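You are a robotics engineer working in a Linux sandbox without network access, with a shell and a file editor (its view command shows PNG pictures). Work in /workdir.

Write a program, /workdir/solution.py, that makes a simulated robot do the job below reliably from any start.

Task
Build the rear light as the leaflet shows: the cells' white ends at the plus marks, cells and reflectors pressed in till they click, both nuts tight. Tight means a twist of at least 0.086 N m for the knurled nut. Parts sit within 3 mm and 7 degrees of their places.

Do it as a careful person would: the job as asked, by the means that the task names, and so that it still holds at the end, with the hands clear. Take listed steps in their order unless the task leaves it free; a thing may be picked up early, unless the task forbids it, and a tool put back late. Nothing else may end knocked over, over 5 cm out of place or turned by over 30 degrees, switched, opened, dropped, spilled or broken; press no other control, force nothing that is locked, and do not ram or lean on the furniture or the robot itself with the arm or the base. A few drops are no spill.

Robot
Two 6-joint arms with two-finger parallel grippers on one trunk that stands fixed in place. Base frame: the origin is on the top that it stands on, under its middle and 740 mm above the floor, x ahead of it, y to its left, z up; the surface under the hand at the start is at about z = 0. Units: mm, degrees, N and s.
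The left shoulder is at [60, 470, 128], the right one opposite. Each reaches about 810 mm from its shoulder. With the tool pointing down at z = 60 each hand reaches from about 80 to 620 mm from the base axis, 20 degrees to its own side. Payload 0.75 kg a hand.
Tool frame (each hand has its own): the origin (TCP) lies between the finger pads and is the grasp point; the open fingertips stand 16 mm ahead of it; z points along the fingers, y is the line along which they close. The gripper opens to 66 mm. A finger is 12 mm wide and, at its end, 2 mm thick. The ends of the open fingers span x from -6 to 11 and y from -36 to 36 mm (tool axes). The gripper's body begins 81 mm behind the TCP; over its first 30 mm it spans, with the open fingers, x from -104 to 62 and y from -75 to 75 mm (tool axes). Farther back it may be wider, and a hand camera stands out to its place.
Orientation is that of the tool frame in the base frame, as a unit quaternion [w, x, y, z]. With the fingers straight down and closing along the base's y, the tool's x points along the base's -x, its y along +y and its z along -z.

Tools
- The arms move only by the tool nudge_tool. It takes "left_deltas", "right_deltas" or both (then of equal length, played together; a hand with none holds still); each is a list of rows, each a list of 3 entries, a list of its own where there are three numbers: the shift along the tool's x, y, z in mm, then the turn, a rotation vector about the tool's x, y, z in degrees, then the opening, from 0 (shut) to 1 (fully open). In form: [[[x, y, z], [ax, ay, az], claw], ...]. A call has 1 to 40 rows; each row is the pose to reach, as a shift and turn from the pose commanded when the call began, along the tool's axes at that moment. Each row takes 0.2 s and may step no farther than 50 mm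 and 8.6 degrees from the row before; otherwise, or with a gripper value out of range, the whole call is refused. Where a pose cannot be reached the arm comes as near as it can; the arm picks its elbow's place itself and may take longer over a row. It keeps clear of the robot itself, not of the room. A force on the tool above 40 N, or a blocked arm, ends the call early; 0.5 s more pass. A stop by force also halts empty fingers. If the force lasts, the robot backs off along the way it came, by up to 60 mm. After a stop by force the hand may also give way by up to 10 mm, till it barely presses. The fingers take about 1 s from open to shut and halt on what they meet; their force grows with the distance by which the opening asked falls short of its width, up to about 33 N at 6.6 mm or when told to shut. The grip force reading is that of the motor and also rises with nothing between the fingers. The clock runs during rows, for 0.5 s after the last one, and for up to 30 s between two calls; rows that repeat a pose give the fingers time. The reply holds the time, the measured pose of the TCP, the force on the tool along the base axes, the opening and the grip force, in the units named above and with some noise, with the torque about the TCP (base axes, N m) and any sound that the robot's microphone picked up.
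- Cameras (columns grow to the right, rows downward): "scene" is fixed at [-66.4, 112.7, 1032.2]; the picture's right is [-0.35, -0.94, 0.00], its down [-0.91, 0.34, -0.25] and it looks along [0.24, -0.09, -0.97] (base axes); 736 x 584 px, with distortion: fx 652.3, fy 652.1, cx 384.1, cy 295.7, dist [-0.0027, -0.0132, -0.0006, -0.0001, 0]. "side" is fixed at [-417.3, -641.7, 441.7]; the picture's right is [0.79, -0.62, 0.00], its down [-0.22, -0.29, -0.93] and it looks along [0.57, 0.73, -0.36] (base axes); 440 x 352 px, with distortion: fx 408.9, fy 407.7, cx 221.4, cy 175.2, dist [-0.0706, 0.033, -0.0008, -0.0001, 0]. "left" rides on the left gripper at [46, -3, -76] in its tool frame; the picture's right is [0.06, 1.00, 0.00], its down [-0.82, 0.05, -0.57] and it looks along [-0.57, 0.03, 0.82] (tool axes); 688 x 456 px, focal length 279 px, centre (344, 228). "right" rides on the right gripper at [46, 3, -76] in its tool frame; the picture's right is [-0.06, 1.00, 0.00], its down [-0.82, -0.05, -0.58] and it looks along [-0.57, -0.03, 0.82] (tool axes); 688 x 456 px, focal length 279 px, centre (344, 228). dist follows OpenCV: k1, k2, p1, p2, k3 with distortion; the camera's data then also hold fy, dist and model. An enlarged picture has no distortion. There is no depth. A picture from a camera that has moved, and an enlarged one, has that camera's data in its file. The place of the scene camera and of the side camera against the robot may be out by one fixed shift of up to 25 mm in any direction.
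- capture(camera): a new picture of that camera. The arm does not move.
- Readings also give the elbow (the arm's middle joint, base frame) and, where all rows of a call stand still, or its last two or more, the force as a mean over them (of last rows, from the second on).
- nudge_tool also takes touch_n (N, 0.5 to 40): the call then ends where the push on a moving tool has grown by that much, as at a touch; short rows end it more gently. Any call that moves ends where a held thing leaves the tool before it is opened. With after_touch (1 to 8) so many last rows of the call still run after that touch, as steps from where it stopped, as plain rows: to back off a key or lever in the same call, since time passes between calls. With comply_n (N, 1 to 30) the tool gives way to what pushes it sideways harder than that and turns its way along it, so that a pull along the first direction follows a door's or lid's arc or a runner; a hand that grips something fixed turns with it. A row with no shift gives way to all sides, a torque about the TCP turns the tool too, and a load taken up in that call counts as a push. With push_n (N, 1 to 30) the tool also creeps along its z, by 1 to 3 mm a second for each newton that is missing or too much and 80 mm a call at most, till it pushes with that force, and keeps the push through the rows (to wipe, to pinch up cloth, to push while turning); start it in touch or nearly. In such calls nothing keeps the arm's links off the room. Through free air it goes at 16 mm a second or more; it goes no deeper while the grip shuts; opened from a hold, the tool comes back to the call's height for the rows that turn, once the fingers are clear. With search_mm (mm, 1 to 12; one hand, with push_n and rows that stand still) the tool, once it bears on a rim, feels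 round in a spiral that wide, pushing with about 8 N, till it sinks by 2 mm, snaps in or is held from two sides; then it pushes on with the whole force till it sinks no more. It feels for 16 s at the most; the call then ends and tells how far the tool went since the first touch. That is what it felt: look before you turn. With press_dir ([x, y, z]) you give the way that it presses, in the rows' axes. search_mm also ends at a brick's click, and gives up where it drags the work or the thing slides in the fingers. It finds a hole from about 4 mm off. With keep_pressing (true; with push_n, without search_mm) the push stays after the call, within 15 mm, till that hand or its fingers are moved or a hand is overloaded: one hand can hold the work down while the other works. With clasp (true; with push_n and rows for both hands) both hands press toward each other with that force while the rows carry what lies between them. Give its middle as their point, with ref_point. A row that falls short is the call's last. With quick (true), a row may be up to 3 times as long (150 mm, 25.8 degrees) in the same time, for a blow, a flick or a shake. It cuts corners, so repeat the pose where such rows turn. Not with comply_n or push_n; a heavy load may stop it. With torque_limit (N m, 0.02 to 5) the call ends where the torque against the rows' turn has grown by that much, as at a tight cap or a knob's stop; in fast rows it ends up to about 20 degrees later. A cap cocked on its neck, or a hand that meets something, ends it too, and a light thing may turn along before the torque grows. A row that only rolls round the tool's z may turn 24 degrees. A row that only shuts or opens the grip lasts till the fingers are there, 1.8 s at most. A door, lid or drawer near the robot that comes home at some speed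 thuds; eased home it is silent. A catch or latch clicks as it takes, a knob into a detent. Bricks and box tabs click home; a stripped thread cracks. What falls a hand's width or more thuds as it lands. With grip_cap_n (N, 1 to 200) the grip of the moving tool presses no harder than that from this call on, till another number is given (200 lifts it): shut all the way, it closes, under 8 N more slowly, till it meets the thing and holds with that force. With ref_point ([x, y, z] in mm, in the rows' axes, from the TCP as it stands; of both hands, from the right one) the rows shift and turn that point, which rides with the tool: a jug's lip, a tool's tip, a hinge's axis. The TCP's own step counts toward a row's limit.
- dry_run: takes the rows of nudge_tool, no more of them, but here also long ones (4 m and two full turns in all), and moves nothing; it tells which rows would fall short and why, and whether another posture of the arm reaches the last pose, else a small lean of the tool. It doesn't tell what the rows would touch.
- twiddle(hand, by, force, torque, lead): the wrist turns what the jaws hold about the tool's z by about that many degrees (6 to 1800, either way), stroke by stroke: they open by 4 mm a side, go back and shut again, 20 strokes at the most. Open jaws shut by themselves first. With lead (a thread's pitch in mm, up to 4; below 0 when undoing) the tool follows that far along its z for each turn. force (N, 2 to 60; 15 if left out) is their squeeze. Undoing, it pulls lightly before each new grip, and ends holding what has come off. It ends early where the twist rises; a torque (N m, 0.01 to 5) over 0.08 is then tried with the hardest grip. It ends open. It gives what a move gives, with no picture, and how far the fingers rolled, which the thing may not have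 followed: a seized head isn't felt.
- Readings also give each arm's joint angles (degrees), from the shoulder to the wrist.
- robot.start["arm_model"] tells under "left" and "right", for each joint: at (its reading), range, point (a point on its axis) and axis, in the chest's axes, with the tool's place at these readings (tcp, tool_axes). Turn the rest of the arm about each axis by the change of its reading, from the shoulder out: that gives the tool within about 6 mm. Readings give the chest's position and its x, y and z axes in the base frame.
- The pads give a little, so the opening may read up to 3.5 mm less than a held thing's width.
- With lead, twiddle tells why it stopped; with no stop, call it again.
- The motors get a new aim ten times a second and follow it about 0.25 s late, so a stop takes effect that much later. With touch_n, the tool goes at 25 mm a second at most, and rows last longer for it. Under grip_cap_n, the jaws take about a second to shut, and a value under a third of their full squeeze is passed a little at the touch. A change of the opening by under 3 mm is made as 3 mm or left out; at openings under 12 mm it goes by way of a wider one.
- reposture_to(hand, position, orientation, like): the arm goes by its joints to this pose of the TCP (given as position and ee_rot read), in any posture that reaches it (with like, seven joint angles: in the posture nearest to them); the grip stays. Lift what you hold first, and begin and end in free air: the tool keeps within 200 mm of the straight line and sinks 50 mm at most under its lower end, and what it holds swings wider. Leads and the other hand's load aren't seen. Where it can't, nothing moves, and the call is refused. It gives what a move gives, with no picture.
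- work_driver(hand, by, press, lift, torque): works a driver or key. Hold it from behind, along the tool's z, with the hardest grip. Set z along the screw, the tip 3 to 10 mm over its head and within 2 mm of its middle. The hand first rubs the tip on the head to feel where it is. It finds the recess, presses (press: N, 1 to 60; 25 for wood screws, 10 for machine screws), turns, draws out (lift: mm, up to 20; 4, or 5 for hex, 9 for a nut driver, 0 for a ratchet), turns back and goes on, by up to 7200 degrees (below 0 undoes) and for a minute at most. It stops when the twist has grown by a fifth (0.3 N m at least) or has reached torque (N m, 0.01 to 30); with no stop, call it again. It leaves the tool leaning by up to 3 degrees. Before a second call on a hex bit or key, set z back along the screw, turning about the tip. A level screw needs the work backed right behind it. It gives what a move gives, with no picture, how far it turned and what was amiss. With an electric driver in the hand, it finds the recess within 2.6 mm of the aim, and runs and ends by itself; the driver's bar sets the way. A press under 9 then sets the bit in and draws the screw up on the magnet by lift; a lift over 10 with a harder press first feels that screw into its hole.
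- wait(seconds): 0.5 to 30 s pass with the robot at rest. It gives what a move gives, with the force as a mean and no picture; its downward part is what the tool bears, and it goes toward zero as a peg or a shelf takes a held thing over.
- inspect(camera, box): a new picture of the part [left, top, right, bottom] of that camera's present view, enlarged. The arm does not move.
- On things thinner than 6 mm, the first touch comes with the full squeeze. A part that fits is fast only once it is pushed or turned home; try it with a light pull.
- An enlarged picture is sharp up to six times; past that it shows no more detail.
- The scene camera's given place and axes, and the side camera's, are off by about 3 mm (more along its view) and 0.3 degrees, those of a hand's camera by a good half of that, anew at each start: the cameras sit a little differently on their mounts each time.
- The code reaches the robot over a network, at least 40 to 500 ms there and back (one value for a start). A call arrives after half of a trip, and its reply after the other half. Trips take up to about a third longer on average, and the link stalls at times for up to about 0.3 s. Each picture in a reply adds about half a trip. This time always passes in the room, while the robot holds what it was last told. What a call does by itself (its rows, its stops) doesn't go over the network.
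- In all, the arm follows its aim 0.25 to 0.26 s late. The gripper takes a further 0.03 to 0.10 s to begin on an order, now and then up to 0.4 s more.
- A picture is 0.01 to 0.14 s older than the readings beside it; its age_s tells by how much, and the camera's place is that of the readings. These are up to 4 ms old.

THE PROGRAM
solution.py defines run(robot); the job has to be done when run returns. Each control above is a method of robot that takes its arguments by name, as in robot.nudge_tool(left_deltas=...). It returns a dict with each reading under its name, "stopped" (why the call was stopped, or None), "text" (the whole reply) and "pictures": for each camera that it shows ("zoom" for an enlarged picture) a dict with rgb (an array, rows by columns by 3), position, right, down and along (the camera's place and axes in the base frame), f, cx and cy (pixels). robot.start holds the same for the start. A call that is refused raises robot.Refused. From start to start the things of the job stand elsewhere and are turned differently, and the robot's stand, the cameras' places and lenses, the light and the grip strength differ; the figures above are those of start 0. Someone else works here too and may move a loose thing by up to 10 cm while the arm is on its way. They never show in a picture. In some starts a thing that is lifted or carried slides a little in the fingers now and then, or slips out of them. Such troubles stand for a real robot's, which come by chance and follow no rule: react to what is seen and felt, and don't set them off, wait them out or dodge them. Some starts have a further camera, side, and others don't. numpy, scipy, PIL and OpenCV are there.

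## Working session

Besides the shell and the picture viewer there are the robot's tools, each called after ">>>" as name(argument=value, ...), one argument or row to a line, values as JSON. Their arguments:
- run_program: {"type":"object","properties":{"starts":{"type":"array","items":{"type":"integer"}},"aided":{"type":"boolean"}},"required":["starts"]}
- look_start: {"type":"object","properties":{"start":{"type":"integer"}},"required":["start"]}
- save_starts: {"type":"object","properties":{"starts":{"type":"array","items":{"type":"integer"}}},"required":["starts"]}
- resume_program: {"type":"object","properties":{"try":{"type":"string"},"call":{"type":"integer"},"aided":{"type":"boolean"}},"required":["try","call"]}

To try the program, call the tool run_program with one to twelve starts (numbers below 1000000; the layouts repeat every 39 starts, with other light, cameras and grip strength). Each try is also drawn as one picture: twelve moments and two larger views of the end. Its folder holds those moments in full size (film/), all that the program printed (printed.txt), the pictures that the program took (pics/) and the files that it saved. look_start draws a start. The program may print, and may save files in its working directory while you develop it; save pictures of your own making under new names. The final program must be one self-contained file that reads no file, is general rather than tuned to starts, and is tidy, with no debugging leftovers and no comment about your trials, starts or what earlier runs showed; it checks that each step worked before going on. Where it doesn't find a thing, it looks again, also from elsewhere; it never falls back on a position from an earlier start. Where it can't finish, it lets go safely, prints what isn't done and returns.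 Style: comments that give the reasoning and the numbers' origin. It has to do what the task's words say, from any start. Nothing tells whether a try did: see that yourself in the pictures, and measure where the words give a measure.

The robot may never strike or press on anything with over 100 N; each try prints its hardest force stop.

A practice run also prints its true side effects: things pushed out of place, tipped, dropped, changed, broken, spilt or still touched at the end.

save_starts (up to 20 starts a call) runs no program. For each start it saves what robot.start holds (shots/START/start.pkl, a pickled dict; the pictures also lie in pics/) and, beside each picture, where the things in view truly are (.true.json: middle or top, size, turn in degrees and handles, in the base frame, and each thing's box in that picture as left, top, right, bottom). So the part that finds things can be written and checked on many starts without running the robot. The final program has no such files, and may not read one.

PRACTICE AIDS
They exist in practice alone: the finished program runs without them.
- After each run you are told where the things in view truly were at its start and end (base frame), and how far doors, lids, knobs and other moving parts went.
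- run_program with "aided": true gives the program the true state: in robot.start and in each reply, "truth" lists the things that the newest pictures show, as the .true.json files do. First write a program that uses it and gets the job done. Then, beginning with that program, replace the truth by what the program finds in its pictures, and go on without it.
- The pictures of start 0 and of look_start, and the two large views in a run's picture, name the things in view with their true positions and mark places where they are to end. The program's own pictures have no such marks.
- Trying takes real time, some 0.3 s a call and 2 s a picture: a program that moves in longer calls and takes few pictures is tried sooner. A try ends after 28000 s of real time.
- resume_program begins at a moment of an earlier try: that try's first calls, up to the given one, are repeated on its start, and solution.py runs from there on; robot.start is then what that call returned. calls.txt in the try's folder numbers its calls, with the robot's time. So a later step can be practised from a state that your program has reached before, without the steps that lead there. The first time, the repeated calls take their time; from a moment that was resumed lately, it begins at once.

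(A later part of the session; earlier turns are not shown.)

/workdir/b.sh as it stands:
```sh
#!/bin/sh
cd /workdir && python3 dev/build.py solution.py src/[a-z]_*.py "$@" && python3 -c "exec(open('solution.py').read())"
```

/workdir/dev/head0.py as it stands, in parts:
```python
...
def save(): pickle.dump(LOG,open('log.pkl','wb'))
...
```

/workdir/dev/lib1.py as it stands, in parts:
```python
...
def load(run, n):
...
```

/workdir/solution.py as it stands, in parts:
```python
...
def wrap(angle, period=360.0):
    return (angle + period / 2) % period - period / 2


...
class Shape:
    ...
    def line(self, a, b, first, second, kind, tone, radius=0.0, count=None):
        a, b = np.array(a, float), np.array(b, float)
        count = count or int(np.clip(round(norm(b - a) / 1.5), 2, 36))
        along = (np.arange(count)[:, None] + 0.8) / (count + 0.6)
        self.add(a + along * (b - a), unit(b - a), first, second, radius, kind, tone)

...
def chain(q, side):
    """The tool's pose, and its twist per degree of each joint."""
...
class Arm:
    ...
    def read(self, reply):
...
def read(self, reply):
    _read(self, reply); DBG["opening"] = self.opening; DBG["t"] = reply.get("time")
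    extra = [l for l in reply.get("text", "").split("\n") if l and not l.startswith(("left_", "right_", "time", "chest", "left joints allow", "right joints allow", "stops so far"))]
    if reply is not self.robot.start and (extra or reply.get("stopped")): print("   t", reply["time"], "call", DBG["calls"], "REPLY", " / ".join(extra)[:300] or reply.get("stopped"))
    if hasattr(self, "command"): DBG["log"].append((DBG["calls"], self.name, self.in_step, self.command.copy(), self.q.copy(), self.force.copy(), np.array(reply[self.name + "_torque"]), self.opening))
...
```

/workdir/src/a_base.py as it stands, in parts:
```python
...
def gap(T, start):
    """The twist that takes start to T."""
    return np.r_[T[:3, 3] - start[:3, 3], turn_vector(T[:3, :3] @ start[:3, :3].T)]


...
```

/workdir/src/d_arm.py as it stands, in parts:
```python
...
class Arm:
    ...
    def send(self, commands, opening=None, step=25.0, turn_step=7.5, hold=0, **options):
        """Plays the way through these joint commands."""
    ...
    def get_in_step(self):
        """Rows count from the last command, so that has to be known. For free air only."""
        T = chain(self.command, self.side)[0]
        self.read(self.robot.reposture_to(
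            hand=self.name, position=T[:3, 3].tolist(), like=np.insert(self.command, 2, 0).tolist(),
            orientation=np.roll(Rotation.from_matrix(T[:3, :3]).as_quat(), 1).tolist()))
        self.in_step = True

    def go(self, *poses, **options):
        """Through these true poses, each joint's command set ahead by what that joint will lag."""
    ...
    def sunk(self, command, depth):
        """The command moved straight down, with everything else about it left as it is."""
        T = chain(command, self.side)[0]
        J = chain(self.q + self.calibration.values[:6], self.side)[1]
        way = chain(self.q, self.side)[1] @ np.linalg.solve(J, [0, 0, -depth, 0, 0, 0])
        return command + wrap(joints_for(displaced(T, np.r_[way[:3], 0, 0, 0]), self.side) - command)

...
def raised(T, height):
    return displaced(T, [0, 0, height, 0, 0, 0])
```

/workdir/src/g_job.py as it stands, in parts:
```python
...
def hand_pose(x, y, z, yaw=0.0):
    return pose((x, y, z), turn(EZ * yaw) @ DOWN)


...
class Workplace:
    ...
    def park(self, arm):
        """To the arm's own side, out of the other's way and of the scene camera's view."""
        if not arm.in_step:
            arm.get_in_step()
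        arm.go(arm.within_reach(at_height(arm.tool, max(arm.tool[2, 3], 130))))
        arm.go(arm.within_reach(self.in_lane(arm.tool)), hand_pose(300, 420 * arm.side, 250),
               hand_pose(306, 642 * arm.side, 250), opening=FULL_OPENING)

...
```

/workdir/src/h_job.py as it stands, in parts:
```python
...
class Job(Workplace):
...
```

```bash
cd /workdir && cat dev/kf2.py; python3 dev/kf2.py runs/028_start55/log.pkl 262 289
```

```text
import pickle, sys, numpy as np
exec(open('/workdir/solution.py').read().split('# ---------------- development only')[0])
np.set_printoptions(linewidth=220, suppress=True, precision=2)
log = pickle.load(open(sys.argv[1], 'rb'))
a, b = int(sys.argv[2]), int(sys.argv[3])
for call, name, ins, cmd, q, F, M, op in log:
    if a <= call <= b:
        side = 1 if name == 'left' else -1
        J = chain(q, side)[1]
        Jr = np.vstack([J[:3] / DEG / 1000, J[3:]])
        f = lambda v: ' '.join(f'{x:6.2f}' for x in v)
        print(call, int(ins), 'dq', f(wrap(q - cmd)), '| tau', f(Jr.T @ np.r_[F, M]), '| F', f(F), '| M', f(M), '| q', f(q))
263 1 dq   0.11   0.68   0.30   0.06   0.34  -0.30 | tau   0.50   1.78   4.49  -0.10   3.24   0.04 | F  -8.10  15.60  -2.00 | M  -0.25  -0.02   0.06 | q  61.84  42.09  55.64  12.41  66.98 -114.50
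264 1 dq  -0.07   0.58  -0.35  -0.38   0.63   0.29 | tau  -0.28  -2.38  -1.48  -0.03  -0.18   0.00 | F   0.80  -0.60   4.30 | M   0.27   0.00  -0.01 | q  62.04  42.27  55.48  12.41  66.29 -114.00
265 1 dq   0.15   0.80  -0.70  -0.29   0.88  -0.15 | tau  -0.84  -2.27  -1.59  -0.22  -0.33  -0.09 | F   2.10  -0.80   4.00 | M   0.24   0.00  -0.11 | q  61.85  42.72  55.99  12.62  65.63 -114.30
266 1 dq  -0.26   2.45  -0.54  -0.07   0.55   0.08 | tau  -1.05   1.14  -1.98  -0.07  -2.38   0.06 | F   6.80 -10.90  -3.30 | M  -0.12   0.06   0.05 | q  61.81  42.74  56.95  12.40  64.57 -114.30
267 1 dq  -0.16   2.40  -0.70  -0.20   0.77   0.13 | tau  -0.81   0.49  -2.86  -0.00  -2.71  -0.01 | F   7.90 -13.80  -2.00 | M   0.17   0.17  -0.08 | q  61.90  42.74  56.96  12.30  64.58 -114.30
268 1 dq  -0.13   0.64   0.60  -0.12  -0.27  -0.11 | tau  -0.09  -0.89  -1.03   0.12  -0.64   0.03 | F   0.90  -1.90   1.00 | M  -0.18  -0.05   0.06 | q  62.12  42.10  56.91  12.61  65.51 -114.50
269 1 dq   0.29   0.49   0.86  -0.26  -0.14   0.18 | tau   0.73   1.92   4.96  -0.08   3.62  -0.01 | F  -9.10  17.30  -2.10 | M  -0.27  -0.02   0.01 | q  62.14  42.22  55.63  12.31  66.16 -114.50
270 1 dq   0.21   0.32   0.40  -0.31  -0.07  -0.17 | tau   0.13  -2.80  -1.89   0.12  -0.34  -0.07 | F   0.60  -1.50   4.90 | M   0.23   0.01  -0.09 | q  61.91  42.32  56.93  12.50  65.26 -114.80
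271 1 dq  -0.10   0.48   0.76  -0.25   0.21  -0.25 | tau   0.65   2.11   4.88  -0.33   3.45  -0.05 | F  -8.40  16.10  -2.00 | M  -0.07  -0.17   0.01 | q  62.15  42.79  56.74  12.61  65.19 -114.60
272 1 dq  -0.06   0.45   0.50  -0.30   0.48  -0.18 | tau   0.64   0.15   2.75  -0.14   2.57  -0.08 | F  -6.00  11.20   1.30 | M   0.21  -0.01  -0.09 | q  62.19  42.82  56.67  12.59  65.20 -114.60
273 1 dq   0.13   0.61   0.36  -0.19  -0.07   0.21 | tau   0.12   0.25   2.08  -0.05   1.68   0.01 | F  -4.40   9.10   0.00 | M  -0.25  -0.05   0.04 | q  61.91  42.38  55.73  12.50  66.04 -114.00
274 1 dq  -0.08   0.82  -0.05  -0.19   0.21   0.39 | tau  -0.03  -2.55  -2.15   0.21  -0.72   0.01 | F   1.60  -3.30   4.30 | M   0.18   0.10  -0.03 | q  62.02  42.59  55.72  12.50  66.12 -114.20
275 1 dq  -0.05   2.57   0.14  -0.18  -0.13  -0.05 | tau  -1.25  -0.51  -5.19  -0.07  -4.40   0.00 | F  12.00 -21.50  -1.00 | M   0.29   0.05  -0.03 | q  62.04  42.61  56.69  12.51  65.03 -114.90
276 1 dq   0.26   2.54   0.04  -0.29   0.00  -0.02 | tau  -0.52  -0.03  -3.21   0.06  -2.85  -0.00 | F   7.40 -14.20  -1.20 | M   0.14   0.06  -0.03 | q  62.04  42.58  56.74  12.51  65.04 -114.30
277 1 dq   0.23   2.43  -0.06  -0.37  -0.06   0.15 | tau  -0.78  -0.55  -4.38   0.01  -3.63  -0.02 | F   9.60 -17.90  -0.70 | M   0.23   0.04  -0.05 | q  62.00  42.60  57.15  12.50  64.35 -114.30
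279 1 dq   0.12   2.15  -0.34  -0.38   0.17   0.30 | tau  -0.15  -1.10  -3.96   0.19  -2.95  -0.01 | F   7.20 -15.10   0.60 | M   0.27   0.06  -0.04 | q  61.88  42.56  57.61  12.60  63.63 -114.40
280 1 dq   0.09   1.86   0.32   0.15  -0.26   0.13 | tau  -0.13   0.11  -2.29   0.19  -2.24   0.06 | F   4.60 -10.00  -1.70 | M  -0.21  -0.06   0.09 | q  61.86  42.50  58.04  12.62  64.08 -114.40
281 1 dq   0.33   1.53   0.28   0.17  -0.51   0.09 | tau   0.23  -1.39  -5.24   0.45  -3.98   0.04 | F   8.40 -19.80   0.10 | M   0.11   0.01   0.03 | q  62.08  42.50  59.01  12.79  62.51 -114.80
282 1 dq   0.34   1.19   0.10   0.18  -0.20   0.18 | tau  -0.46  -3.20  -5.98   0.37  -3.78  -0.00 | F   9.00 -18.00   3.50 | M   0.21   0.11  -0.05 | q  62.08  42.36  59.34  12.89  62.15 -114.90
283 1 dq   0.54   1.02   0.41   0.35  -0.94   0.73 | tau   0.71   1.17  -0.12   0.32  -0.80   0.16 | F  -0.10  -3.60  -2.90 | M  -0.34  -0.11   0.22 | q  62.30  42.32  59.23  12.50  62.56 -114.10
284 1 dq   0.51   0.62   0.24   0.53  -0.56   0.21 | tau   1.20  -0.52  -0.48   0.46  -0.36   0.06 | F  -1.90  -1.20   0.30 | M  -0.31  -0.13   0.12 | q  62.27  42.29  59.27  12.29  63.26 -114.60
285 1 dq   0.64   0.20  -0.02   0.52  -0.79   0.33 | tau   0.34  -5.03  -5.68   0.80  -2.72   0.09 | F   5.00 -12.60   7.30 | M   0.10   0.27   0.00 | q  62.40  42.27  59.33  11.90  63.14 -114.50
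286 1 dq   0.05   1.15   0.11  -0.09   0.43   0.00 | tau   0.63   1.53   4.12  -0.04   2.90   0.03 | F  -7.50  14.00  -1.20 | M  -0.23  -0.03   0.05 | q  62.44  42.23  58.94  11.81  63.56 -114.50
287 1 dq   0.05   1.16   0.03  -0.09   0.44   0.00 | tau   0.55   1.64   3.71  -0.09   2.48   0.02 | F  -6.45  11.93  -1.63 | M  -0.19  -0.08   0.06 | q  62.44  42.24  58.86  11.81  63.58 -114.50
288 1 dq   0.01   2.01   1.25  -0.06  -0.22  -0.04 | tau  -0.23   3.77   1.56  -0.23  -0.42  -0.01 | F   1.50  -2.50  -6.90 | M  -0.21  -0.06   0.02 | q  62.41  40.65  56.42  11.80  67.44 -114.00
289 1 dq   0.02   2.07   1.25  -0.08  -0.28   0.12 | tau  -0.47   2.96   0.83  -0.20  -0.75  -0.03 | F   2.40  -3.40  -5.60 | M  -0.27  -0.03  -0.01 | q  62.42  40.35  54.84  11.70  69.26 -113.60
```

```bash
cd /workdir && python3 dev/kf2.py runs/028_start47/log.pkl 132 150; python3 dev/kf2.py runs/028_start47/log.pkl 408 432
```

```text
132 1 dq   0.10   0.47   1.08   0.02  -0.55   0.05 | tau   1.07   1.34   4.01  -0.29   2.59   0.01 | F  -8.20  12.50  -2.40 | M  -0.24  -0.19   0.12 | q  58.16  34.39  66.54  19.88  84.54  73.60
133 1 dq   0.11   0.63  -0.36  -0.12   0.52   0.14 | tau  -0.36  -1.76  -1.38   0.03  -0.07  -0.02 | F   1.80  -1.60   3.90 | M   0.30   0.06  -0.14 | q  58.17  35.36  67.96  19.98  82.47  72.90
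136 1 dq   0.10   1.02   0.00  -0.01   0.21  -0.00 | tau   0.23   0.02   0.97  -0.06   0.62   0.01 | F  -2.50   3.90  -0.10 | M  -0.22  -0.16   0.11 | q  58.16  35.37  69.22  19.88  81.13  72.50
137 1 dq   0.10   2.04  -0.16  -0.16   0.43  -0.00 | tau  -0.89   0.40  -2.21   0.03  -1.88  -0.05 | F   6.30  -9.00  -1.40 | M   0.20   0.23  -0.15 | q  58.16  35.37  69.30  19.89  80.91  72.50
138 1 dq   0.05   2.17  -0.00  -0.10   0.11   0.12 | tau  -0.89   0.29  -4.07   0.12  -3.37  -0.04 | F   9.50 -16.00  -2.00 | M   0.34   0.08  -0.17 | q  58.11  35.28  69.93  20.00  79.94  72.50
139 1 dq   0.08   1.86   0.11  -0.14   0.14   0.14 | tau  -1.27  -0.17  -3.97   0.04  -3.04   0.05 | F   9.40 -14.30  -0.90 | M   0.38   0.10  -0.09 | q  58.13  35.18  70.47  20.00  79.37  72.30
141 1 dq   0.10   1.52  -0.14  -0.19   0.30   0.28 | tau  -0.83  -1.18  -3.41   0.19  -2.05   0.01 | F   6.70 -10.30   1.60 | M   0.33   0.13  -0.12 | q  58.15  35.17  70.84  20.01  78.65  72.10
142 1 dq   0.08   1.41   0.35   0.09  -0.12  -0.15 | tau   0.09   0.44  -0.73   0.17  -1.06  -0.01 | F   1.10  -3.40  -2.00 | M  -0.31  -0.14   0.11 | q  58.13  35.16  71.12  19.31  78.74  71.90
143 1 dq   0.07   0.94  -0.17  -0.05   0.56   0.19 | tau  -0.93  -3.17  -3.73   0.27  -1.29  -0.02 | F   5.60  -7.10   6.00 | M   0.34   0.16  -0.15 | q  58.12  35.12  71.39  19.29  78.26  71.80
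144 1 dq   0.07   0.85   0.23   0.82  -0.20  -0.18 | tau  -0.33  -3.01  -4.47   0.82  -2.13   0.01 | F   5.60 -10.60   4.80 | M   0.02   0.20  -0.02 | q  58.12  35.09  71.51  19.21  78.12  71.70
145 1 dq   0.47   0.46  -0.11   0.50  -0.03   0.14 | tau   0.99  -2.29  -0.73   0.68   0.32  -0.01 | F  -3.10   1.50   4.30 | M  -0.35  -0.09   0.11 | q  58.52  35.04  71.42  18.01  78.14  72.00
146 1 dq   0.44   0.18  -0.30   0.61   0.08  -0.05 | tau   0.35  -3.92  -2.59   0.81   0.02  -0.00 | F   0.50  -2.40   8.20 | M   0.15   0.31  -0.08 | q  58.49  35.09  71.45  17.49  78.15  71.80
147 1 dq   0.43  -0.14  -0.41   0.32   0.23   0.27 | tau   0.04  -6.25  -4.44   0.90  -0.38   0.02 | F   2.00  -4.20  12.60 | M   0.23   0.20  -0.07 | q  58.47  35.10  71.89  17.38  77.47  71.80
148 1 dq   0.43  -0.13  -0.41   0.27   0.21   0.27 | tau   0.25  -5.95  -4.27   0.83  -0.38  -0.00 | F   1.70  -4.40  12.00 | M   0.29   0.12  -0.10 | q  58.47  35.11  71.89  17.38  77.47  71.80
149 1 dq   0.00   1.12   0.49   0.00  -0.01   0.00 | tau   0.24   0.99   1.74  -0.27   0.84  -0.00 | F  -2.70   4.50  -1.60 | M  -0.08  -0.17   0.04 | q  58.48  35.11  71.88  17.38  77.46  71.80
150 1 dq   0.01   1.11   0.47   0.01  -0.02   0.00 | tau   0.46   1.16   2.01  -0.25   0.97  -0.01 | F  -3.40   4.96  -1.88 | M  -0.09  -0.19   0.04 | q  58.49  35.10  71.86  17.39  77.45  71.80
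408 1 dq  -0.31   0.23   0.64   0.10   0.03  -0.03 | tau  -0.40  -0.86   0.07  -0.03   0.60   0.04 | F   0.00   2.10   2.40 | M   0.25   0.21  -0.02 | q  65.07  30.46  75.85   8.79  63.45 -114.40
409 1 dq  -0.28   0.58   0.31  -0.26   0.34  -0.09 | tau   0.00   1.09   3.75  -0.34   2.22  -0.06 | F  -4.90  12.10  -1.40 | M  -0.30  -0.24   0.01 | q  65.10  31.02  75.83   8.80  63.41 -114.40
410 1 dq  -0.23   2.11   0.36  -0.22   0.61  -0.09 | tau  -0.31   1.92  -0.78  -0.24  -1.17  -0.10 | F   3.90  -7.50  -3.80 | M   0.35   0.05  -0.13 | q  65.20  30.61  75.79   8.99  62.91 -114.40
411 1 dq   0.17   0.55  -0.20  -0.21   0.23   0.01 | tau   0.01  -1.52  -0.66   0.18   0.30   0.04 | F  -0.20   0.60   3.50 | M   0.23   0.24  -0.03 | q  65.21  31.00  75.80   9.00  61.80 -114.30
412 1 dq   0.18   0.71  -0.15  -0.31   0.28   0.12 | tau  -0.11  -0.95   0.29  -0.16   0.59  -0.02 | F  -1.10   3.30   2.20 | M   0.06  -0.11   0.00 | q  65.20  31.57  76.50   9.00  60.81 -114.40
413 1 dq   0.23   0.62   0.03  -0.18   0.20  -0.04 | tau   0.54   0.85   2.73   0.12   1.59   0.01 | F  -4.50   8.30  -1.30 | M  -0.33  -0.03   0.03 | q  65.21  30.57  75.64   8.50  63.55 -114.30
414 1 dq   0.22   0.59  -0.15  -0.55   0.72   0.00 | tau   0.05  -1.19   0.05  -0.10   0.69  -0.05 | F  -1.00   2.60   3.00 | M   0.27   0.01  -0.07 | q  65.20  30.64  75.60   8.60  63.62 -114.30
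415 1 dq   0.25   0.40   0.01  -0.51   0.40   0.09 | tau  -0.24  -2.23  -1.91  -0.05  -0.35  -0.05 | F   1.60  -2.30   4.60 | M   0.36   0.07  -0.09 | q  65.18  30.66  76.23   8.99  62.34 -114.30
416 1 dq   0.23   0.31   0.19  -0.42  -0.01   0.22 | tau   0.05  -2.02  -1.45   0.01  -0.09  -0.02 | F   0.50  -1.30   4.30 | M   0.36   0.03  -0.04 | q  65.17  30.94  76.54   9.09  61.76 -114.30
417 1 dq   0.26   0.48   0.18  -0.46  -0.03   0.32 | tau   0.36  -0.51   0.77  -0.03   0.73  -0.03 | F  -2.30   3.90   1.30 | M  -0.05  -0.14   0.00 | q  65.18  31.31  76.83   9.09  61.26 -114.30
418 1 dq   0.06   0.48   0.14  -0.09   0.13   0.01 | tau  -0.26  -0.07   1.49  -0.04   1.10   0.07 | F  -2.10   6.10   0.50 | M  -0.16   0.04   0.07 | q  64.99  30.68  75.42   8.59  63.73 -114.50
419 1 dq  -0.26   0.84  -0.20  -0.34   0.79  -0.25 | tau   0.34   0.27   2.43  -0.17   1.82  -0.05 | F  -3.90   8.20   0.50 | M   0.10  -0.09  -0.04 | q  65.12  31.04  75.44   9.11  63.76 -114.50
420 1 dq  -0.15   2.26  -0.56  -0.14   0.75   0.14 | tau  -0.33   0.64  -3.44   0.19  -2.75   0.01 | F   6.60 -14.50  -2.30 | M   0.20   0.24  -0.05 | q  65.23  31.00  75.72   8.61  62.76 -114.00
421 1 dq   0.23   2.23  -0.27  -0.31   0.43  -0.06 | tau  -0.22  -0.01  -4.26   0.09  -3.06  -0.01 | F   7.00 -16.10  -1.30 | M   0.33   0.06  -0.04 | q  65.13  30.96  76.65   9.01  61.85 -114.50
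422 1 dq   0.24   2.06  -0.24  -0.34   0.38   0.01 | tau  -0.29  -0.05  -3.48  -0.01  -2.41  -0.04 | F   6.00 -13.10  -0.80 | M   0.39   0.06  -0.07 | q  65.14  30.92  76.91   9.01  61.44 -114.50
424 1 dq   0.24   1.68  -0.10  -0.34   0.22   0.01 | tau  -0.29  -0.25  -3.17   0.01  -2.07  -0.02 | F   5.30 -11.40  -0.30 | M   0.37   0.09  -0.06 | q  65.12  30.90  77.65   9.10  60.34 -114.70
425 1 dq   0.23   1.46  -0.04  -0.39   0.22   0.11 | tau  -0.01  -0.76  -3.11   0.08  -1.81  -0.04 | F   4.30 -10.20   0.80 | M   0.37   0.08  -0.08 | q  65.10  30.87  78.04   9.10  59.84 -114.70
426 1 dq   0.21   1.37   0.26  -0.05  -0.34  -0.13 | tau   0.07   0.60  -1.14   0.17  -1.29   0.04 | F   1.80  -5.20  -2.40 | M  -0.31  -0.07   0.07 | q  65.09  30.87  78.15   9.10  60.15 -114.80
427 1 dq   0.22   0.94   0.04  -0.06  -0.14   0.19 | tau   0.28  -0.98  -3.06   0.37  -1.74   0.07 | F   3.30  -9.70   1.10 | M   0.23   0.17   0.02 | q  65.09  30.84  78.58   9.19  59.28 -114.70
428 1 dq   0.31   0.87   0.09   0.08  -0.64   0.65 | tau   0.05  -0.27  -1.36   0.12  -0.97   0.06 | F   1.50  -4.40  -0.20 | M  -0.05  -0.05   0.08 | q  65.19  30.86  78.46   8.99  59.66 -114.10
429 1 dq   0.33   0.53  -0.14   0.44  -0.87   0.64 | tau   0.51  -0.45  -1.02   0.24  -0.85   0.09 | F  -0.30  -2.70  -0.20 | M  -0.33  -0.24   0.17 | q  65.21  30.85  78.45   9.10  59.66 -114.10
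430 1 dq   0.47   0.43  -0.82   0.45  -0.53   0.94 | tau   0.68  -0.83  -0.66   0.42  -0.47   0.16 | F  -1.60  -0.60   0.70 | M  -0.44  -0.16   0.22 | q  65.35  31.08  78.00   8.82  60.21 -113.80
431 1 dq   0.43   0.11  -0.98   0.75  -0.81   0.94 | tau   0.67  -4.36  -6.37   0.75  -2.98   0.15 | F   4.20 -14.60   6.70 | M   0.16   0.09   0.13 | q  65.31  31.11  78.08   8.90  60.09 -113.80
432 1 dq   0.08   1.08   0.44  -0.11   0.03   0.30 | tau   0.30   1.11   0.57   0.04   0.14  -0.00 | F  -0.20  -0.90  -1.80 | M   0.19   0.08  -0.03 | q  65.39  31.10  78.02   8.80  60.12 -113.50
```

```bash
cd /workdir && ls dev && cat > dev/lag1.py <<'E'
import pickle, sys, glob, numpy as np, cv2
exec(open('/workdir/solution.py').read().split('# ---------------- development only')[0])
np.set_printoptions(linewidth=220, suppress=True, precision=2)
rows=[]
for r,f in enumerate(sorted(glob.glob('runs/02[78]_*/log.pkl'))):
    log=pickle.load(open(f,'rb'))
    for name in ('left','right'):
        L=[x for x in log if x[1]==name]
        for a,b in zip(L,L[1:]):
            if not(a[2] and b[2]): continue
            side=1 if name=='left' else -1
            T=chain(b[4],side)[0]
            rows.append(np.r_[r,side,b[0],b[4],wrap(b[4]-b[3]),wrap(b[4]-a[4]),wrap(b[3]-a[3]),wrap(a[4]-a[3]),b[5],T[:3,3]])
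R=np.array(rows); np.save('dev/lagrows.npy',R); print(R.shape)
q,dq,mv,dc,dq0,F,P=R[:,3:9],R[:,9:15],R[:,15:21],R[:,21:27],R[:,27:33],R[:,33:36],R[:,36:39]
img=np.full((1000,1500,3),255,np.uint8)
cols=[(255,0,0),(0,150,0),(0,0,255),(0,150,150),(150,0,150),(150,150,0),(0,0,0),(120,120,120),(255,120,120)]
for k,j in enumerate((1,2,4)):
    ok=(np.abs(mv[:,j])>0.15)&(np.abs(F[:,2])<6.5)
    for row,x in enumerate((mv[:,j],q[:,j])):
        ox,oy=k*500,row*500
        lo,hi=(-3,3) if row==0 else (np.percentile(q[:,j],1),np.percentile(q[:,j],99))
        for v in np.arange(-1,3,.5): cv2.line(img,(ox,int(oy+350-v*130)),(ox+490,int(oy+350-v*130)),(200,200,200) if v else (0,0,0),1)
        for i in np.flatnonzero(ok):
            if lo<x[i]<hi and (row==0 or mv[i,j]*(1 if j!=4 else -1)>0):
                cv2.circle(img,(int(ox+(x[i]-lo)/(hi-lo)*490),int(oy+350-dq[i,j]*130)),2,cols[int(R[i,0])%9],-1)
        cv2.putText(img,f'joint {j} {lo:.0f}..{hi:.0f}',(ox+5,oy+20),0,.6,(0,0,0),1)
cv2.imwrite('dev/lag1.png',img)
E
python3 dev/lag1.py
```

```text
a.png
b.png
ba0.py
ba1.pkl
ba1.py
ba2.py
ba3.py
ba4.py
ba5.py
build.py
c.png
cal1.py
cal2.py
cal3.py
cal_007_start12.pkl
cal_007_start29.pkl
cal_007_start5.pkl
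cams0.pkl
ce1.py
dbg.py
fr1.py
fr2.py
geo.py
head0.py
kf2.py
kf3.py
kfit.py
kin.py
lib0.py
lib1.py
m0.png
m12.png
m16.png
m20.png
m24.png
m28.png
m32.png
m36.png
m4.png
m8.png
mo.py
mont.py
o1.txt
o2.txt
pl0.py
pl1.py
res.py
sc1.py
sc2.py
shapes_p.py
st1.py
st2.py
st3.py
st4.py
sub.py
sum.sh
sv0.py
sv1.py
t1.py
t2.py
t3.py
t4.py
t5.py
top0.png
top1.png
x1.py
x2.py
x3.py
x4.py
x5.py
x6.py
x_collect.py
x_grip.py
(6297, 39)
```

View /workdir/dev/lag1.png

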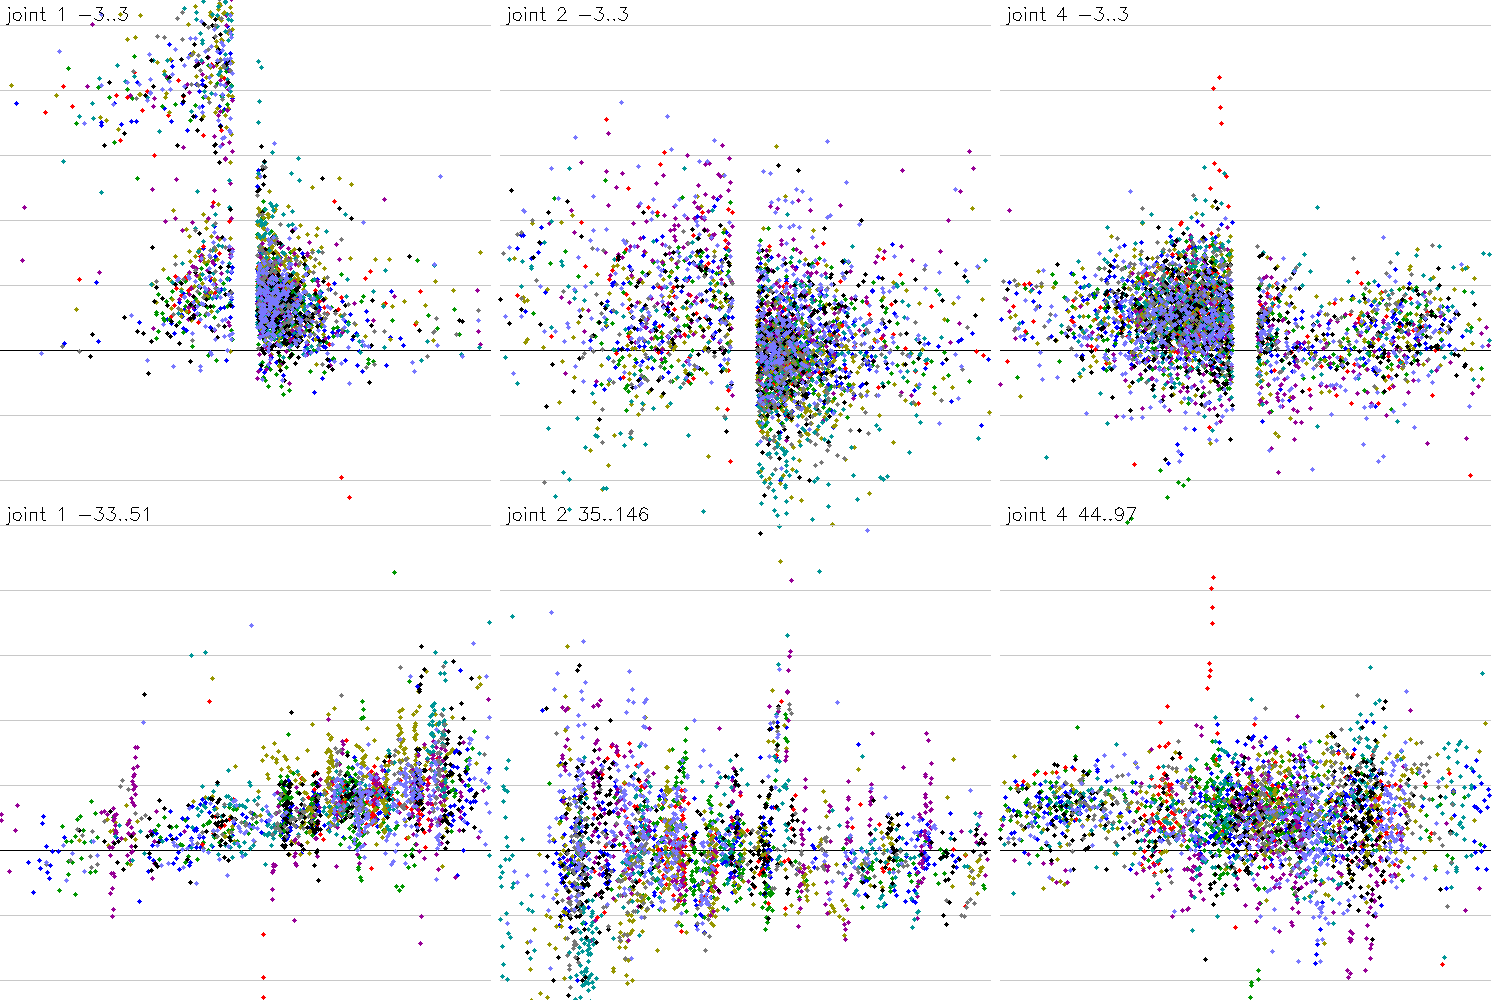

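```bash
cd /workdir && cat dev/build.py && cat > dev/x7.py <<'E'

def run(robot):
    np.set_printoptions(linewidth=220, suppress=True, precision=2)
    job = Job(robot)
    for arm in job.arms: job.park(arm)
    for arm, spots in ((job.arms[0], ((309, -80, 30), (270, -20, -60), (260, 80, 10))), (job.arms[1], ((309, 70, 0), (270, 0, 100)))):
        for x, y, yaw in spots:
            T = hand_pose(x, y, 100, yaw)
            arm.go(raised(T, 50))
            for step in (4, 1, 0.3):
                print("###", arm.name, x, y, "step", step)
                arm.go(raised(T, 36), raised(T, 30), step=8)
                last = arm.q.copy()
                for k in range(10):
                    arm.send([arm.sunk(arm.command, 3)], step=step)
                    print("  ", gap(arm.tool, T)[:5], "dq", wrap(arm.q - arm.command), "moved", arm.q - last, "F", arm.force); last = arm.q.copy()
        job.park(arm)
E
./b.sh dev/x7.py
```

```text
import sys,glob
# usage: build.py out files...
open(sys.argv[1],'w').write(''.join(open(f).read() for f in sys.argv[2:]))
```

>>> run_program(
  starts=[55],
)

```text
start 55: the program ran to its end; ended at 321 s after 180 calls; force stops 0; side effects: none; picture: runs/029_start55/film.png
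truly, at the start (base frame, mm): diode board middle [421.0, -77.0, 7.0], turned -156.0 degrees; mirror cup middle [233.0, -42.0, 5.0], turned 125.0 degrees; light cover middle [347.0, -212.0, 11.0], turned 165.0 degrees; battery cell middle [171.0, 202.0, 7.0], turned 13.0 degrees; prism reflector middle [311.0, -297.0, 5.0], turned -95.0 degrees; knurled nut middle [197.0, -181.0, 6.0], turned 104.0 degrees; battery cell middle [407.0, 52.0, 7.0], turned 121.0 degrees; prism reflector middle [328.0, -431.0, 5.0], turned 178.0 degrees; knurled nut middle [75.0, -214.0, 6.0], turned 58.0 degrees; rear light leaflet middle [597.0, -25.0, 133.0], turned -99.0 degrees
truly, at the end (base frame, mm): diode board middle [421.0, -77.0, 7.0], turned -156.0 degrees; mirror cup middle [233.0, -42.0, 5.0], turned 125.0 degrees; light cover middle [347.0, -212.0, 11.0], turned 165.0 degrees; battery cell middle [171.0, 202.0, 7.0], turned 13.0 degrees; prism reflector middle [311.0, -297.0, 5.0], turned -95.0 degrees; knurled nut middle [197.0, -181.0, 6.0], turned 104.0 degrees; battery cell middle [407.0, 52.0, 7.0], turned 121.0 degrees; prism reflector middle [328.0, -431.0, 5.0], turned 178.0 degrees; knurled nut middle [75.0, -214.0, 6.0], turned 58.0 degrees; scrap tray middle [265.0, 850.0, 15.0], turned -90.0 degrees; rusty sprocket middle [400.0, 870.0, 6.0], turned -80.0 degrees
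] F [2.6 3.1 5.5]
   [-1.5   0.15 17.99 -0.49  0.3 ] dq [-0.13  0.55  0.27 -0.12  0.19  0.01] moved [-0.01 -0.02  0.76 -0.   -0.44  0.  ] F [2.7 6.2 3.8]
   [-1.6   0.13 15.09 -0.42  0.28] dq [-0.12  0.49  0.36 -0.12  0.09  0.01] moved [ 0.01 -0.01  0.57  0.   -0.63  0.  ] F [1.6 4.  4.5]
   [-1.    0.95 13.5  -0.16  0.15] dq [-0.14  0.46  0.14 -0.12  0.05  0.01] moved [-0.02  0.03  0.25 -0.01 -0.57  0.  ] F [1.9 3.3 4.3]
   [-1.21  0.72 11.41 -0.2   0.18] dq [-0.13  0.41  0.05 -0.12  0.24  0.01] moved [ 0.01  0.02  0.37  0.   -0.34  0.  ] F [1.9 4.4 5.1]
   [-1.2   0.95  8.59 -0.14  0.15] dq [-0.12  0.4   0.03 -0.12  0.2   0.01] moved [ 0.01  0.07  0.42  0.   -0.56  0.  ] F [1.5 4.  5. ]
   [-1.78  0.93  5.8  -0.13  0.17] dq [-0.07  0.34  0.09 -0.1   0.2   0.02] moved [ 0.05  0.02  0.5   0.02 -0.52  0.  ] F [1.7 3.6 5.4]
   [-1.49  1.42  2.09 -0.15  0.17] dq [-0.08  0.52 -0.08 -0.1   0.2   0.02] moved [-0.01  0.26  0.26 -0.   -0.51  0.  ] F [1.9 4.1 4.9]
   [-1.68  1.72  0.08 -0.21  0.21] dq [-0.05  0.59 -0.4  -0.09  0.52  0.02] moved [ 0.03  0.17  0.09  0.01 -0.19  0.  ] F [0.3 0.9 4.2]
### right 270 0 step 0.3
   [-1.47  0.96 25.97 -0.21  0.1 ] dq [-0.07  0.55 -0.17  0.01  0.39 -0.1 ] moved [-0.01  0.17  0.4  -0.01 -0.49  0.  ] F [2.4 3.9 4.4]
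   [-1.19  1.6  23.08 -0.11  0.06] dq [-0.06  0.63 -0.33  0.01  0.36 -0.1 ] moved [ 0.    0.13  0.34  0.   -0.57  0.  ] F [0.9 3.2 4.8]
   [-1.69  0.42 18.7  -0.41  0.19] dq [-0.07  0.63 -0.06  0.01  0.42 -0.1 ] moved [-0.    0.05  0.75 -0.   -0.48  0.  ] F [2.1 6.4 4.7]
   [-1.38  0.93 17.49 -0.31  0.14] dq [-0.07  0.65 -0.44  0.    0.67 -0.1 ] moved [-0.01  0.08  0.1  -0.   -0.29  0.  ] F [-0.4  0.4  4.2]
   [-1.37  1.06 13.18 -0.24  0.11] dq [-0.07  0.65 -0.18  0.01  0.34 -0.1 ] moved [ 0.    0.06  0.72  0.   -0.86  0.  ] F [1.8 4.5 5.1]
   [-1.77  0.46 10.19 -0.38  0.18] dq [-0.06  0.61 -0.11  0.01  0.46 -0.1 ] moved [ 0.01  0.03  0.52  0.   -0.4   0.  ] F [ 0.  -0.7  3.5]
   [-1.87  0.92  7.08 -0.27  0.14] dq [-0.03  0.62 -0.11  0.02  0.34  0.  ] moved [ 0.03  0.09  0.45  0.01 -0.64  0.1 ] F [1.9 4.2 4. ]
   [-1.59  1.19  5.1  -0.18  0.09] dq [-0.05  0.59 -0.26  0.02  0.42  0.  ] moved [-0.01  0.06  0.28 -0.01 -0.44  0.  ] F [1.8 3.2 5.3]
   [-1.78  0.92  0.89 -0.3   0.15] dq [-0.04  0.67 -0.16  0.02  0.37  0.  ] moved [ 0.01  0.16  0.53  0.   -0.56  0.  ] F [-0.8 -2.   3.7]
   [-1.58  0.74 -1.72 -0.29  0.14] dq [-0.06  0.63 -0.17  0.01  0.4  -0.1 ] moved [-0.02  0.06  0.4  -0.01 -0.48 -0.1 ] F [2.1 4.6 4.6]
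```

```bash
cd /workdir && cut -c1-170 runs/029_start55/printed.txt | head -70
```

```text
### left 309 -80 step 4
   [-12.28  24.36  14.5   -0.34  -0.04] dq [-0.26  0.26  0.77  0.3   0.   -0.55] moved [ 0.02 -0.02  0.41  0.01 -0.77  0.  ] F [ 1.6 -3.6  3.7]
   [-11.48  24.97   3.     0.41   0.3 ] dq [-0.36  1.3   0.39  0.3   0.18 -0.46] moved [-0.1   0.02  2.21  0.   -1.4   0.1 ] F [  5.3 -12.3   2.2]
   [-11.59  24.83  -5.82   0.92   0.5 ] dq [-0.33  2.23 -0.31  0.28  0.49 -0.46] moved [ 0.02  0.22  1.28 -0.03 -0.97  0.  ] F [  8.3 -19.9   0.5]
   [-11.58  24.33 -11.3    1.1    0.59] dq [-0.31  2.95 -1.23  0.28  0.89 -0.46] moved [ 0.02  0.17  0.73  0.01 -0.7   0.  ] F [ 11.  -22.2   1.2]
   [-11.6   24.37 -15.6    1.28   0.68] dq [-0.31  3.38 -1.82  0.28  1.25 -0.57] moved [-0.   -0.01  0.86 -0.   -0.64 -0.1 ] F [ 11.4 -24.9   0.6]
   [-11.79  25.05 -18.52   1.26   0.66] dq [-0.32  2.81 -0.72  0.28  0.7  -0.57] moved [-0.01 -0.94  2.39 -0.   -1.48  0.  ] F [ 12.5 -26.9   0.4]
   [-12.49  24.62 -20.02   1.21   0.63] dq [-0.24  2.91 -1.19  0.27  1.01 -0.47] moved [ 0.08 -0.22  0.72 -0.01 -0.56  0.1 ] F [ 1.2 -1.6 -2.9]
   [-12.99  25.34 -23.61   1.3    0.68] dq [-0.23  2.6  -0.48  0.27  0.71 -0.48] moved [ 0.01 -0.57  1.8   0.   -1.12  0.  ] F [ 12.3 -27.7   0.8]
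   [-13.19  25.54 -27.62   1.27   0.67] dq [-0.22  2.4   0.11  0.28  0.3  -0.48] moved [ 0.01 -0.42  1.59  0.   -1.2   0.  ] F [ 13.1 -27.4  -0.6]
   [-12.81  25.17 -30.52   1.2    0.63] dq [-0.23  2.58 -0.27  0.27  0.41 -0.48] moved [-0.02 -0.01  0.56 -0.01 -0.64  0.  ] F [ 11.1 -24.8   0.5]
### left 309 -80 step 1
   [-11.58  26.66   4.28   1.07   0.48] dq [-0.01  1.6   0.14  0.19  0.3   0.05] moved [-0.23  1.48 -0.8  -0.01  0.01  0.  ] F [  3.6 -10.4   1.1]
   [-10.12  26.81  -5.5    1.42   0.63] dq [-0.15  2.17  0.34  0.18 -0.09  0.05] moved [-0.14 -0.44  2.79 -0.01 -1.97  0.  ] F [  9.5 -20.2  -0.2]
   [-10.38  27.44 -10.51   1.65   0.74] dq [-0.15  2.18  0.71  0.18 -0.22  0.04] moved [-0.   -0.7   2.36 -0.   -1.4   0.  ] F [ 11.1 -25.3   0.8]
   [-10.6   27.59 -13.3    1.68   0.75] dq [-0.14  2.26  0.52  0.18 -0.07  0.04] moved [ 0.01 -0.47  1.47  0.   -0.96  0.  ] F [ 11.3 -24.7   0.4]
   [-10.69  27.66 -15.32   1.65   0.74] dq [-0.13  2.34  0.17  0.18  0.17  0.04] moved [ 0.   -0.36  1.1   0.   -0.76  0.  ] F [ 12.  -27.    0.4]
   [-10.5   27.37 -16.32   1.53   0.68] dq [-0.14  2.51 -0.54  0.18  0.58  0.03] moved [-0.   -0.2   0.58 -0.   -0.52  0.  ] F [ 12.  -25.9   2.3]
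   [-10.3   26.89 -22.11   1.61   0.72] dq [-0.14  2.93 -0.83  0.18  0.53  0.03] moved [ 0.    0.11  0.9   0.   -0.91  0.  ] F [ 12.4 -27.9   0.5]
   [-10.99  27.97 -23.71   1.58   0.71] dq [-0.12  2.21  0.31  0.19  0.08  0.03] moved [ 0.02 -0.99  2.23  0.01 -1.28  0.  ] F [ 1.6 -4.1 -3.1]
   [-10.68  27.05 -25.02   1.39   0.63] dq [-0.11  2.51 -0.6   0.19  0.49  0.02] moved [ 0.01  0.08  0.1   0.   -0.38  0.  ] F [  6.6 -13.4  -1.1]
   [-10.77  27.53 -31.11   1.61   0.73] dq [-0.12  2.65 -0.29  0.19  0.27  0.02] moved [-0.01 -0.04  1.26 -0.   -0.97  0.  ] F [ 13.4 -28.4   0.6]
### left 309 -80 step 0.3
   [-14.97  26.16  -3.61   1.94   0.88] dq [-0.05  2.43  0.06  0.19  0.3  -0.05] moved [ 0.18 -0.8   5.33  0.03 -2.75 -0.1 ] F [  7.2 -16.8  -1.3]
   [-14.29  25.56  -2.91   1.6    0.72] dq [-0.09  2.96 -1.73  0.18  1.17 -0.05] moved [-0.03 -0.48  0.81 -0.01 -0.71  0.  ] F [  7.3 -14.9   0.7]
   [-14.19  26.43  -6.52   1.72   0.76] dq [-0.13  2.45 -0.6   0.17  0.68 -0.06] moved [-0.04 -1.22  3.11 -0.01 -1.77  0.  ] F [-2.2  4.1 -4.8]
   [-14.48  26.44 -11.81   2.     0.89] dq [-0.1   3.02 -1.25  0.17  1.08 -0.06] moved [ 0.02  0.02  1.    0.01 -0.71  0.  ] F [  9.8 -23.7   0.8]
   [-13.88  24.97  -9.71   1.43   0.54] dq [-0.07  3.16 -2.53  0.09  1.55 -0.06] moved [ 0.04 -0.3   0.18 -0.09 -0.53  0.  ] F [  7.3 -16.5   0.5]
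   [-14.28  25.85 -18.72   1.98   0.78] dq [-0.07  3.3  -1.62  0.09  1.1  -0.07] moved [-0.   -0.23  2.2  -0.   -1.38  0.  ] F [ 2.8 -7.4 -3.7]
   [-14.99  26.15 -19.02   1.89   0.73] dq [-0.01  2.92 -1.4   0.07  1.17 -0.07] moved [ 0.06 -0.69  1.4  -0.01 -0.81  0.  ] F [  6.  -13.6  -1. ]
   [-14.98  25.75 -23.21   1.86   0.72] dq [ 0.    3.02 -1.37  0.07  0.99 -0.07] moved [ 0.01 -0.16  1.12  0.   -1.    0.  ] F [ 11.2 -24.5   1. ]
   [-15.18  26.44 -27.11   1.98   0.77] dq [-0.    2.86 -0.87  0.07  0.79 -0.07] moved [-0.01 -0.39  1.51 -0.   -0.99  0.  ] F [ 12.2 -28.    0.8]
   [-14.7   25.87 -27.     1.74   0.66] dq [-0.02  2.94 -1.63  0.06  1.21 -0.08] moved [-0.02 -0.1   0.17 -0.01 -0.33  0.  ] F [  4.5 -13.5  -0.3]
### left 270 -20 step 4
   [-1.79  2.75 27.29  0.44  0.17] dq [0.1  2.04 0.14 0.19 0.2  0.01] moved [-0.09 -0.12  0.47  0.   -0.42  0.  ] F [  7.4 -16.3   1.6]
   [-1.17  1.86 25.59  0.16  0.08] dq [ 0.06  2.08 -0.17  0.21  0.18  0.  ] moved [-0.03  0.01  0.3   0.03 -0.61  0.  ] F [  7.5 -18.7   3.4]
   [-0.88  1.56 24.29  0.04  0.02] dq [ 0.05  2.07 -0.49  0.21  0.36  0.  ] moved [-0.01 -0.02  0.29 -0.01 -0.4   0.  ] F [  7.  -17.8   3.1]
   [-0.87  1.56 22.67 -0.01  0.  ] dq [ 0.05  2.04 -0.69  0.21  0.55 -0.  ] moved [ 0.   -0.04  0.38  0.   -0.39  0.  ] F [  4.  -10.3   1.5]
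   [-0.49  2.53 17.88  0.19  0.06] dq [-0.02  2.07 -0.42  0.18  0.45 -0.1 ] moved [-0.07  0.04  0.85 -0.03 -0.67 -0.1 ] F [  6.8 -17.2   2.8]
   [-0.79  2.57 14.18  0.17  0.06] dq [ 0.    2.04 -0.23  0.19  0.27 -0.1 ] moved [ 0.03 -0.02  0.74  0.01 -0.74  0.  ] F [  7.1 -18.7   1.8]
   [-0.69  2.85 11.67  0.18  0.06] dq [-0.01  2.01 -0.26  0.18  0.35 -0.11] moved [-0.02 -0.02  0.51 -0.01 -0.48  0.  ] F [  7.7 -18.2   1.2]
   [-0.89  2.96  8.68  0.21  0.08] dq [-0.    2.02 -0.28  0.19  0.39 -0.11] moved [ 0.01  0.03  0.51  0.   -0.51  0.  ] F [  7.6 -16.2   1.7]
   [-1.29  3.86  4.18  0.37  0.15] dq [-0.    1.97  0.09  0.19  0.24 -0.11] moved [ 0.   -0.01  0.89  0.   -0.7   0.  ] F [  8.5 -20.1   1.4]
   [-1.1   3.77  2.2   0.26  0.09] dq [-0.01  1.91  0.01  0.18  0.26 -0.11] moved [-0.01 -0.03  0.42 -0.   -0.52  0.  ] F [  7.9 -17.8   1. ]
### left 270 -20 step 1
   [ 0.42  1.23 25.6   0.48 -0.02] dq [-0.14  2.31 -0.13 -0.01  0.33 -0.3 ] moved [ 0.01 -0.46  1.48 -0.1  -1.25  0.  ] F [  9.5 -21.9   2. ]
   [ 0.81  0.84 24.38  0.23 -0.13] dq [-0.16  2.21 -0.29 -0.01  0.31 -0.3 ] moved [-0.02 -0.13  0.47 -0.01 -0.61  0.  ] F [  9.6 -21.4   3.2]
   [-0.28  0.84 20.07  0.29 -0.11] dq [-0.05  2.19 -0.   -0.01  0.11 -0.2 ] moved [ 0.11 -0.04  0.89  0.   -0.79  0.1 ] F [  8.5 -21.    2.3]
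   [-0.18  0.64 20.19  0.2  -0.15] dq [-0.05  2.16 -0.56 -0.01  0.59 -0.2 ] moved [-0.   -0.03  0.04 -0.   -0.1   0.  ] F [  6.9 -14.2   1.8]
   [-0.59  1.47 13.89  0.37 -0.07] dq [-0.04  2.14  0.12 -0.01  0.12 -0.2 ] moved [ 0.   -0.02  1.25  0.   -1.04  0.  ] F [  7.7 -18.    1.2]
   [-0.79  1.47 10.67  0.31 -0.09] dq [-0.03  2.1   0.23 -0.   -0.01 -0.21] moved [ 0.02 -0.04  0.68  0.01 -0.7   0.  ] F [  9.6 -21.3   2.3]
   [-0.78  0.97  9.5   0.15 -0.15] dq [-0.01  2.07 -0.06  0.01  0.15 -0.21] moved [ 0.02 -0.01  0.25  0.01 -0.4   0.  ] F [  7.8 -18.5   1.6]
   [-0.49  0.67  8.28 -0.04 -0.23] dq [-0.02  1.98 -0.24 -0.    0.21 -0.21] moved [-0.01 -0.07  0.36 -0.01 -0.5   0.  ] F [  7.9 -16.5   3.6]
   [-0.78  1.05  4.57  0.   -0.21] dq [-0.01  1.94 -0.03  0.    0.09 -0.21] moved [ 0.01 -0.01  0.73  0.   -0.67  0.  ] F [  7.7 -18.2   1.5]
   [-0.6   1.08  2.19 -0.01 -0.23] dq [-0.03  1.94 -0.16 -0.    0.19 -0.21] moved [-0.02  0.04  0.38 -0.01 -0.44  0.  ] F [  6.3 -15.9   1.6]
### left 270 -20 step 0.3
   [-0.3   0.47 28.68 -0.06  0.07] dq [ 0.01  2.47 -0.61 -0.    0.68 -0.09] moved [-0.03 -0.17  0.48  0.09 -0.39  0.  ] F [  9.5 -21.9   2.9]
   [ 0.12  0.58 26.67 -0.19  0.04] dq [-0.05  2.38 -0.64  0.02  0.67 -0.09] moved [-0.05 -0.12  0.59  0.02 -0.6   0.  ] F [  5.6 -13.4   0. ]
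   [-0.17  0.68 23.69 -0.19  0.05] dq [-0.02  2.36 -0.6   0.02  0.67 -0.09] moved [ 0.02 -0.04  0.64  0.01 -0.59  0.  ] F [  6.9 -15.9   2. ]
   [ 0.12  0.48 21.7  -0.34 -0.03] dq [-0.04  2.29 -0.68  0.02  0.64 -0.09] moved [-0.02 -0.07  0.51 -0.01 -0.61  0.  ] F [  7.6 -17.6   2.1]
   [-0.55  0.95 16.58 -0.27  0.02] dq [-0.    2.22 -0.15  0.03  0.26 -0.09] moved [ 0.04 -0.07  1.11  0.02 -0.95  0.  ] F [  8.  -18.6   2.6]
   [-0.19  1.1  15.7  -0.32 -0.02] dq [-0.04  2.17 -0.46  0.02  0.56 -0.09] moved [-0.04 -0.05  0.26 -0.01 -0.27  0.  ] F [ 3.9 -8.4 -0.3]
   [-0.36  1.15 13.47 -0.38 -0.04] dq [-0.03  2.09 -0.47  0.02  0.59 -0.09] moved [ 0.01 -0.06  0.53  0.   -0.53  0.  ] F [ 2.7 -7.6 -1. ]
   [-0.29  0.59 12.4  -0.62 -0.04] dq [-0.04  2.03 -0.73  0.12  0.69 -0.08] moved [-0.02 -0.04  0.28  0.09 -0.45  0.  ] F [ 4.7 -9.7  1.9]
   [-0.09  0.39  9.59 -0.75 -0.1 ] dq [-0.05  1.97 -0.67  0.11  0.53 -0.08] moved [-0.01 -0.02  0.58 -0.   -0.71  0.  ] F [  5.7 -14.2   2.1]
   [-0.57  1.35  5.18 -0.57 -0.02] dq [-0.05  1.93 -0.32  0.11  0.44 -0.08] moved [ 0.01 -0.01  0.86  0.   -0.64  0.  ] F [  6.4 -15.7   1.6]
### left 260 80 step 4
   [-0.49  0.72 19.37  0.87  0.74] dq [-0.23  0.52 -0.28  0.18  0.34 -0.19] moved [-0.01  0.34  0.03 -0.01 -0.25  0.  ] F [-0.2  0.   3.9]
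   [ 0.19 -0.63 15.9   0.73  0.67] dq [-0.23  0.72 -0.5   0.18  0.19 -0.19] moved [ 0.    0.35  0.15  0.   -0.66  0.  ] F [0.6 0.1 3.8]
   [ 0.01 -0.56 13.39  0.71  0.67] dq [-0.21  0.67 -0.52  0.19  0.25 -0.19] moved [ 0.01  0.09  0.35  0.01 -0.46  0.  ] F [ 0.2 -1.7  4.7]
```

```bash
cd /workdir && cat > dev/x8.py <<'E'

def run(robot):
    np.set_printoptions(linewidth=220, suppress=True, precision=2)
    job = Job(robot)
    arm = job.arms[0]; job.park(job.arms[1]); arm.get_in_step()
    T = hand_pose(270, -20, 100, -60)
    def show(tag):
        print("  ", tag, arm.reply["time"], gap(arm.tool, T)[:5], "dq", wrap(arm.q - arm.command), "F", arm.force, "M", arm.reply["left_torque"])
    arm.go(raised(T, 50)); arm.go(raised(T, 30), step=8); show("start")
    for k in range(10):
        arm.send([arm.command]); show("zero")
    for k in range(8):
        arm.read(robot.wait(seconds=0.5)); show("wait")
    for k in range(10):
        arm.command = arm.sunk(arm.command, 3); arm.get_in_step(); show("repo")
    print(arm.reply["text"])
    for rep in range(3):
        arm.go(raised(T, 36), raised(T, 30), step=8); show("start")
        for k in range(10):
            arm.send([arm.sunk(arm.command, 3)], step=4, hold=(0, 0, 5)[rep]); show("sink")
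    print(arm.reply["text"])
    arm.go(raised(T, 36), raised(T, 30), step=8); show("start")
    for k in range(20):
        arm.send([arm.sunk(arm.command, 0.3)], step=4); show("tiny")
    r = robot.dry_run(left_deltas=[[[0, 0, 1.234], [0, 0, 0], 1.0]]); print(r["text"])
E
./b.sh dev/x8.py
```

```text
(no output)
```

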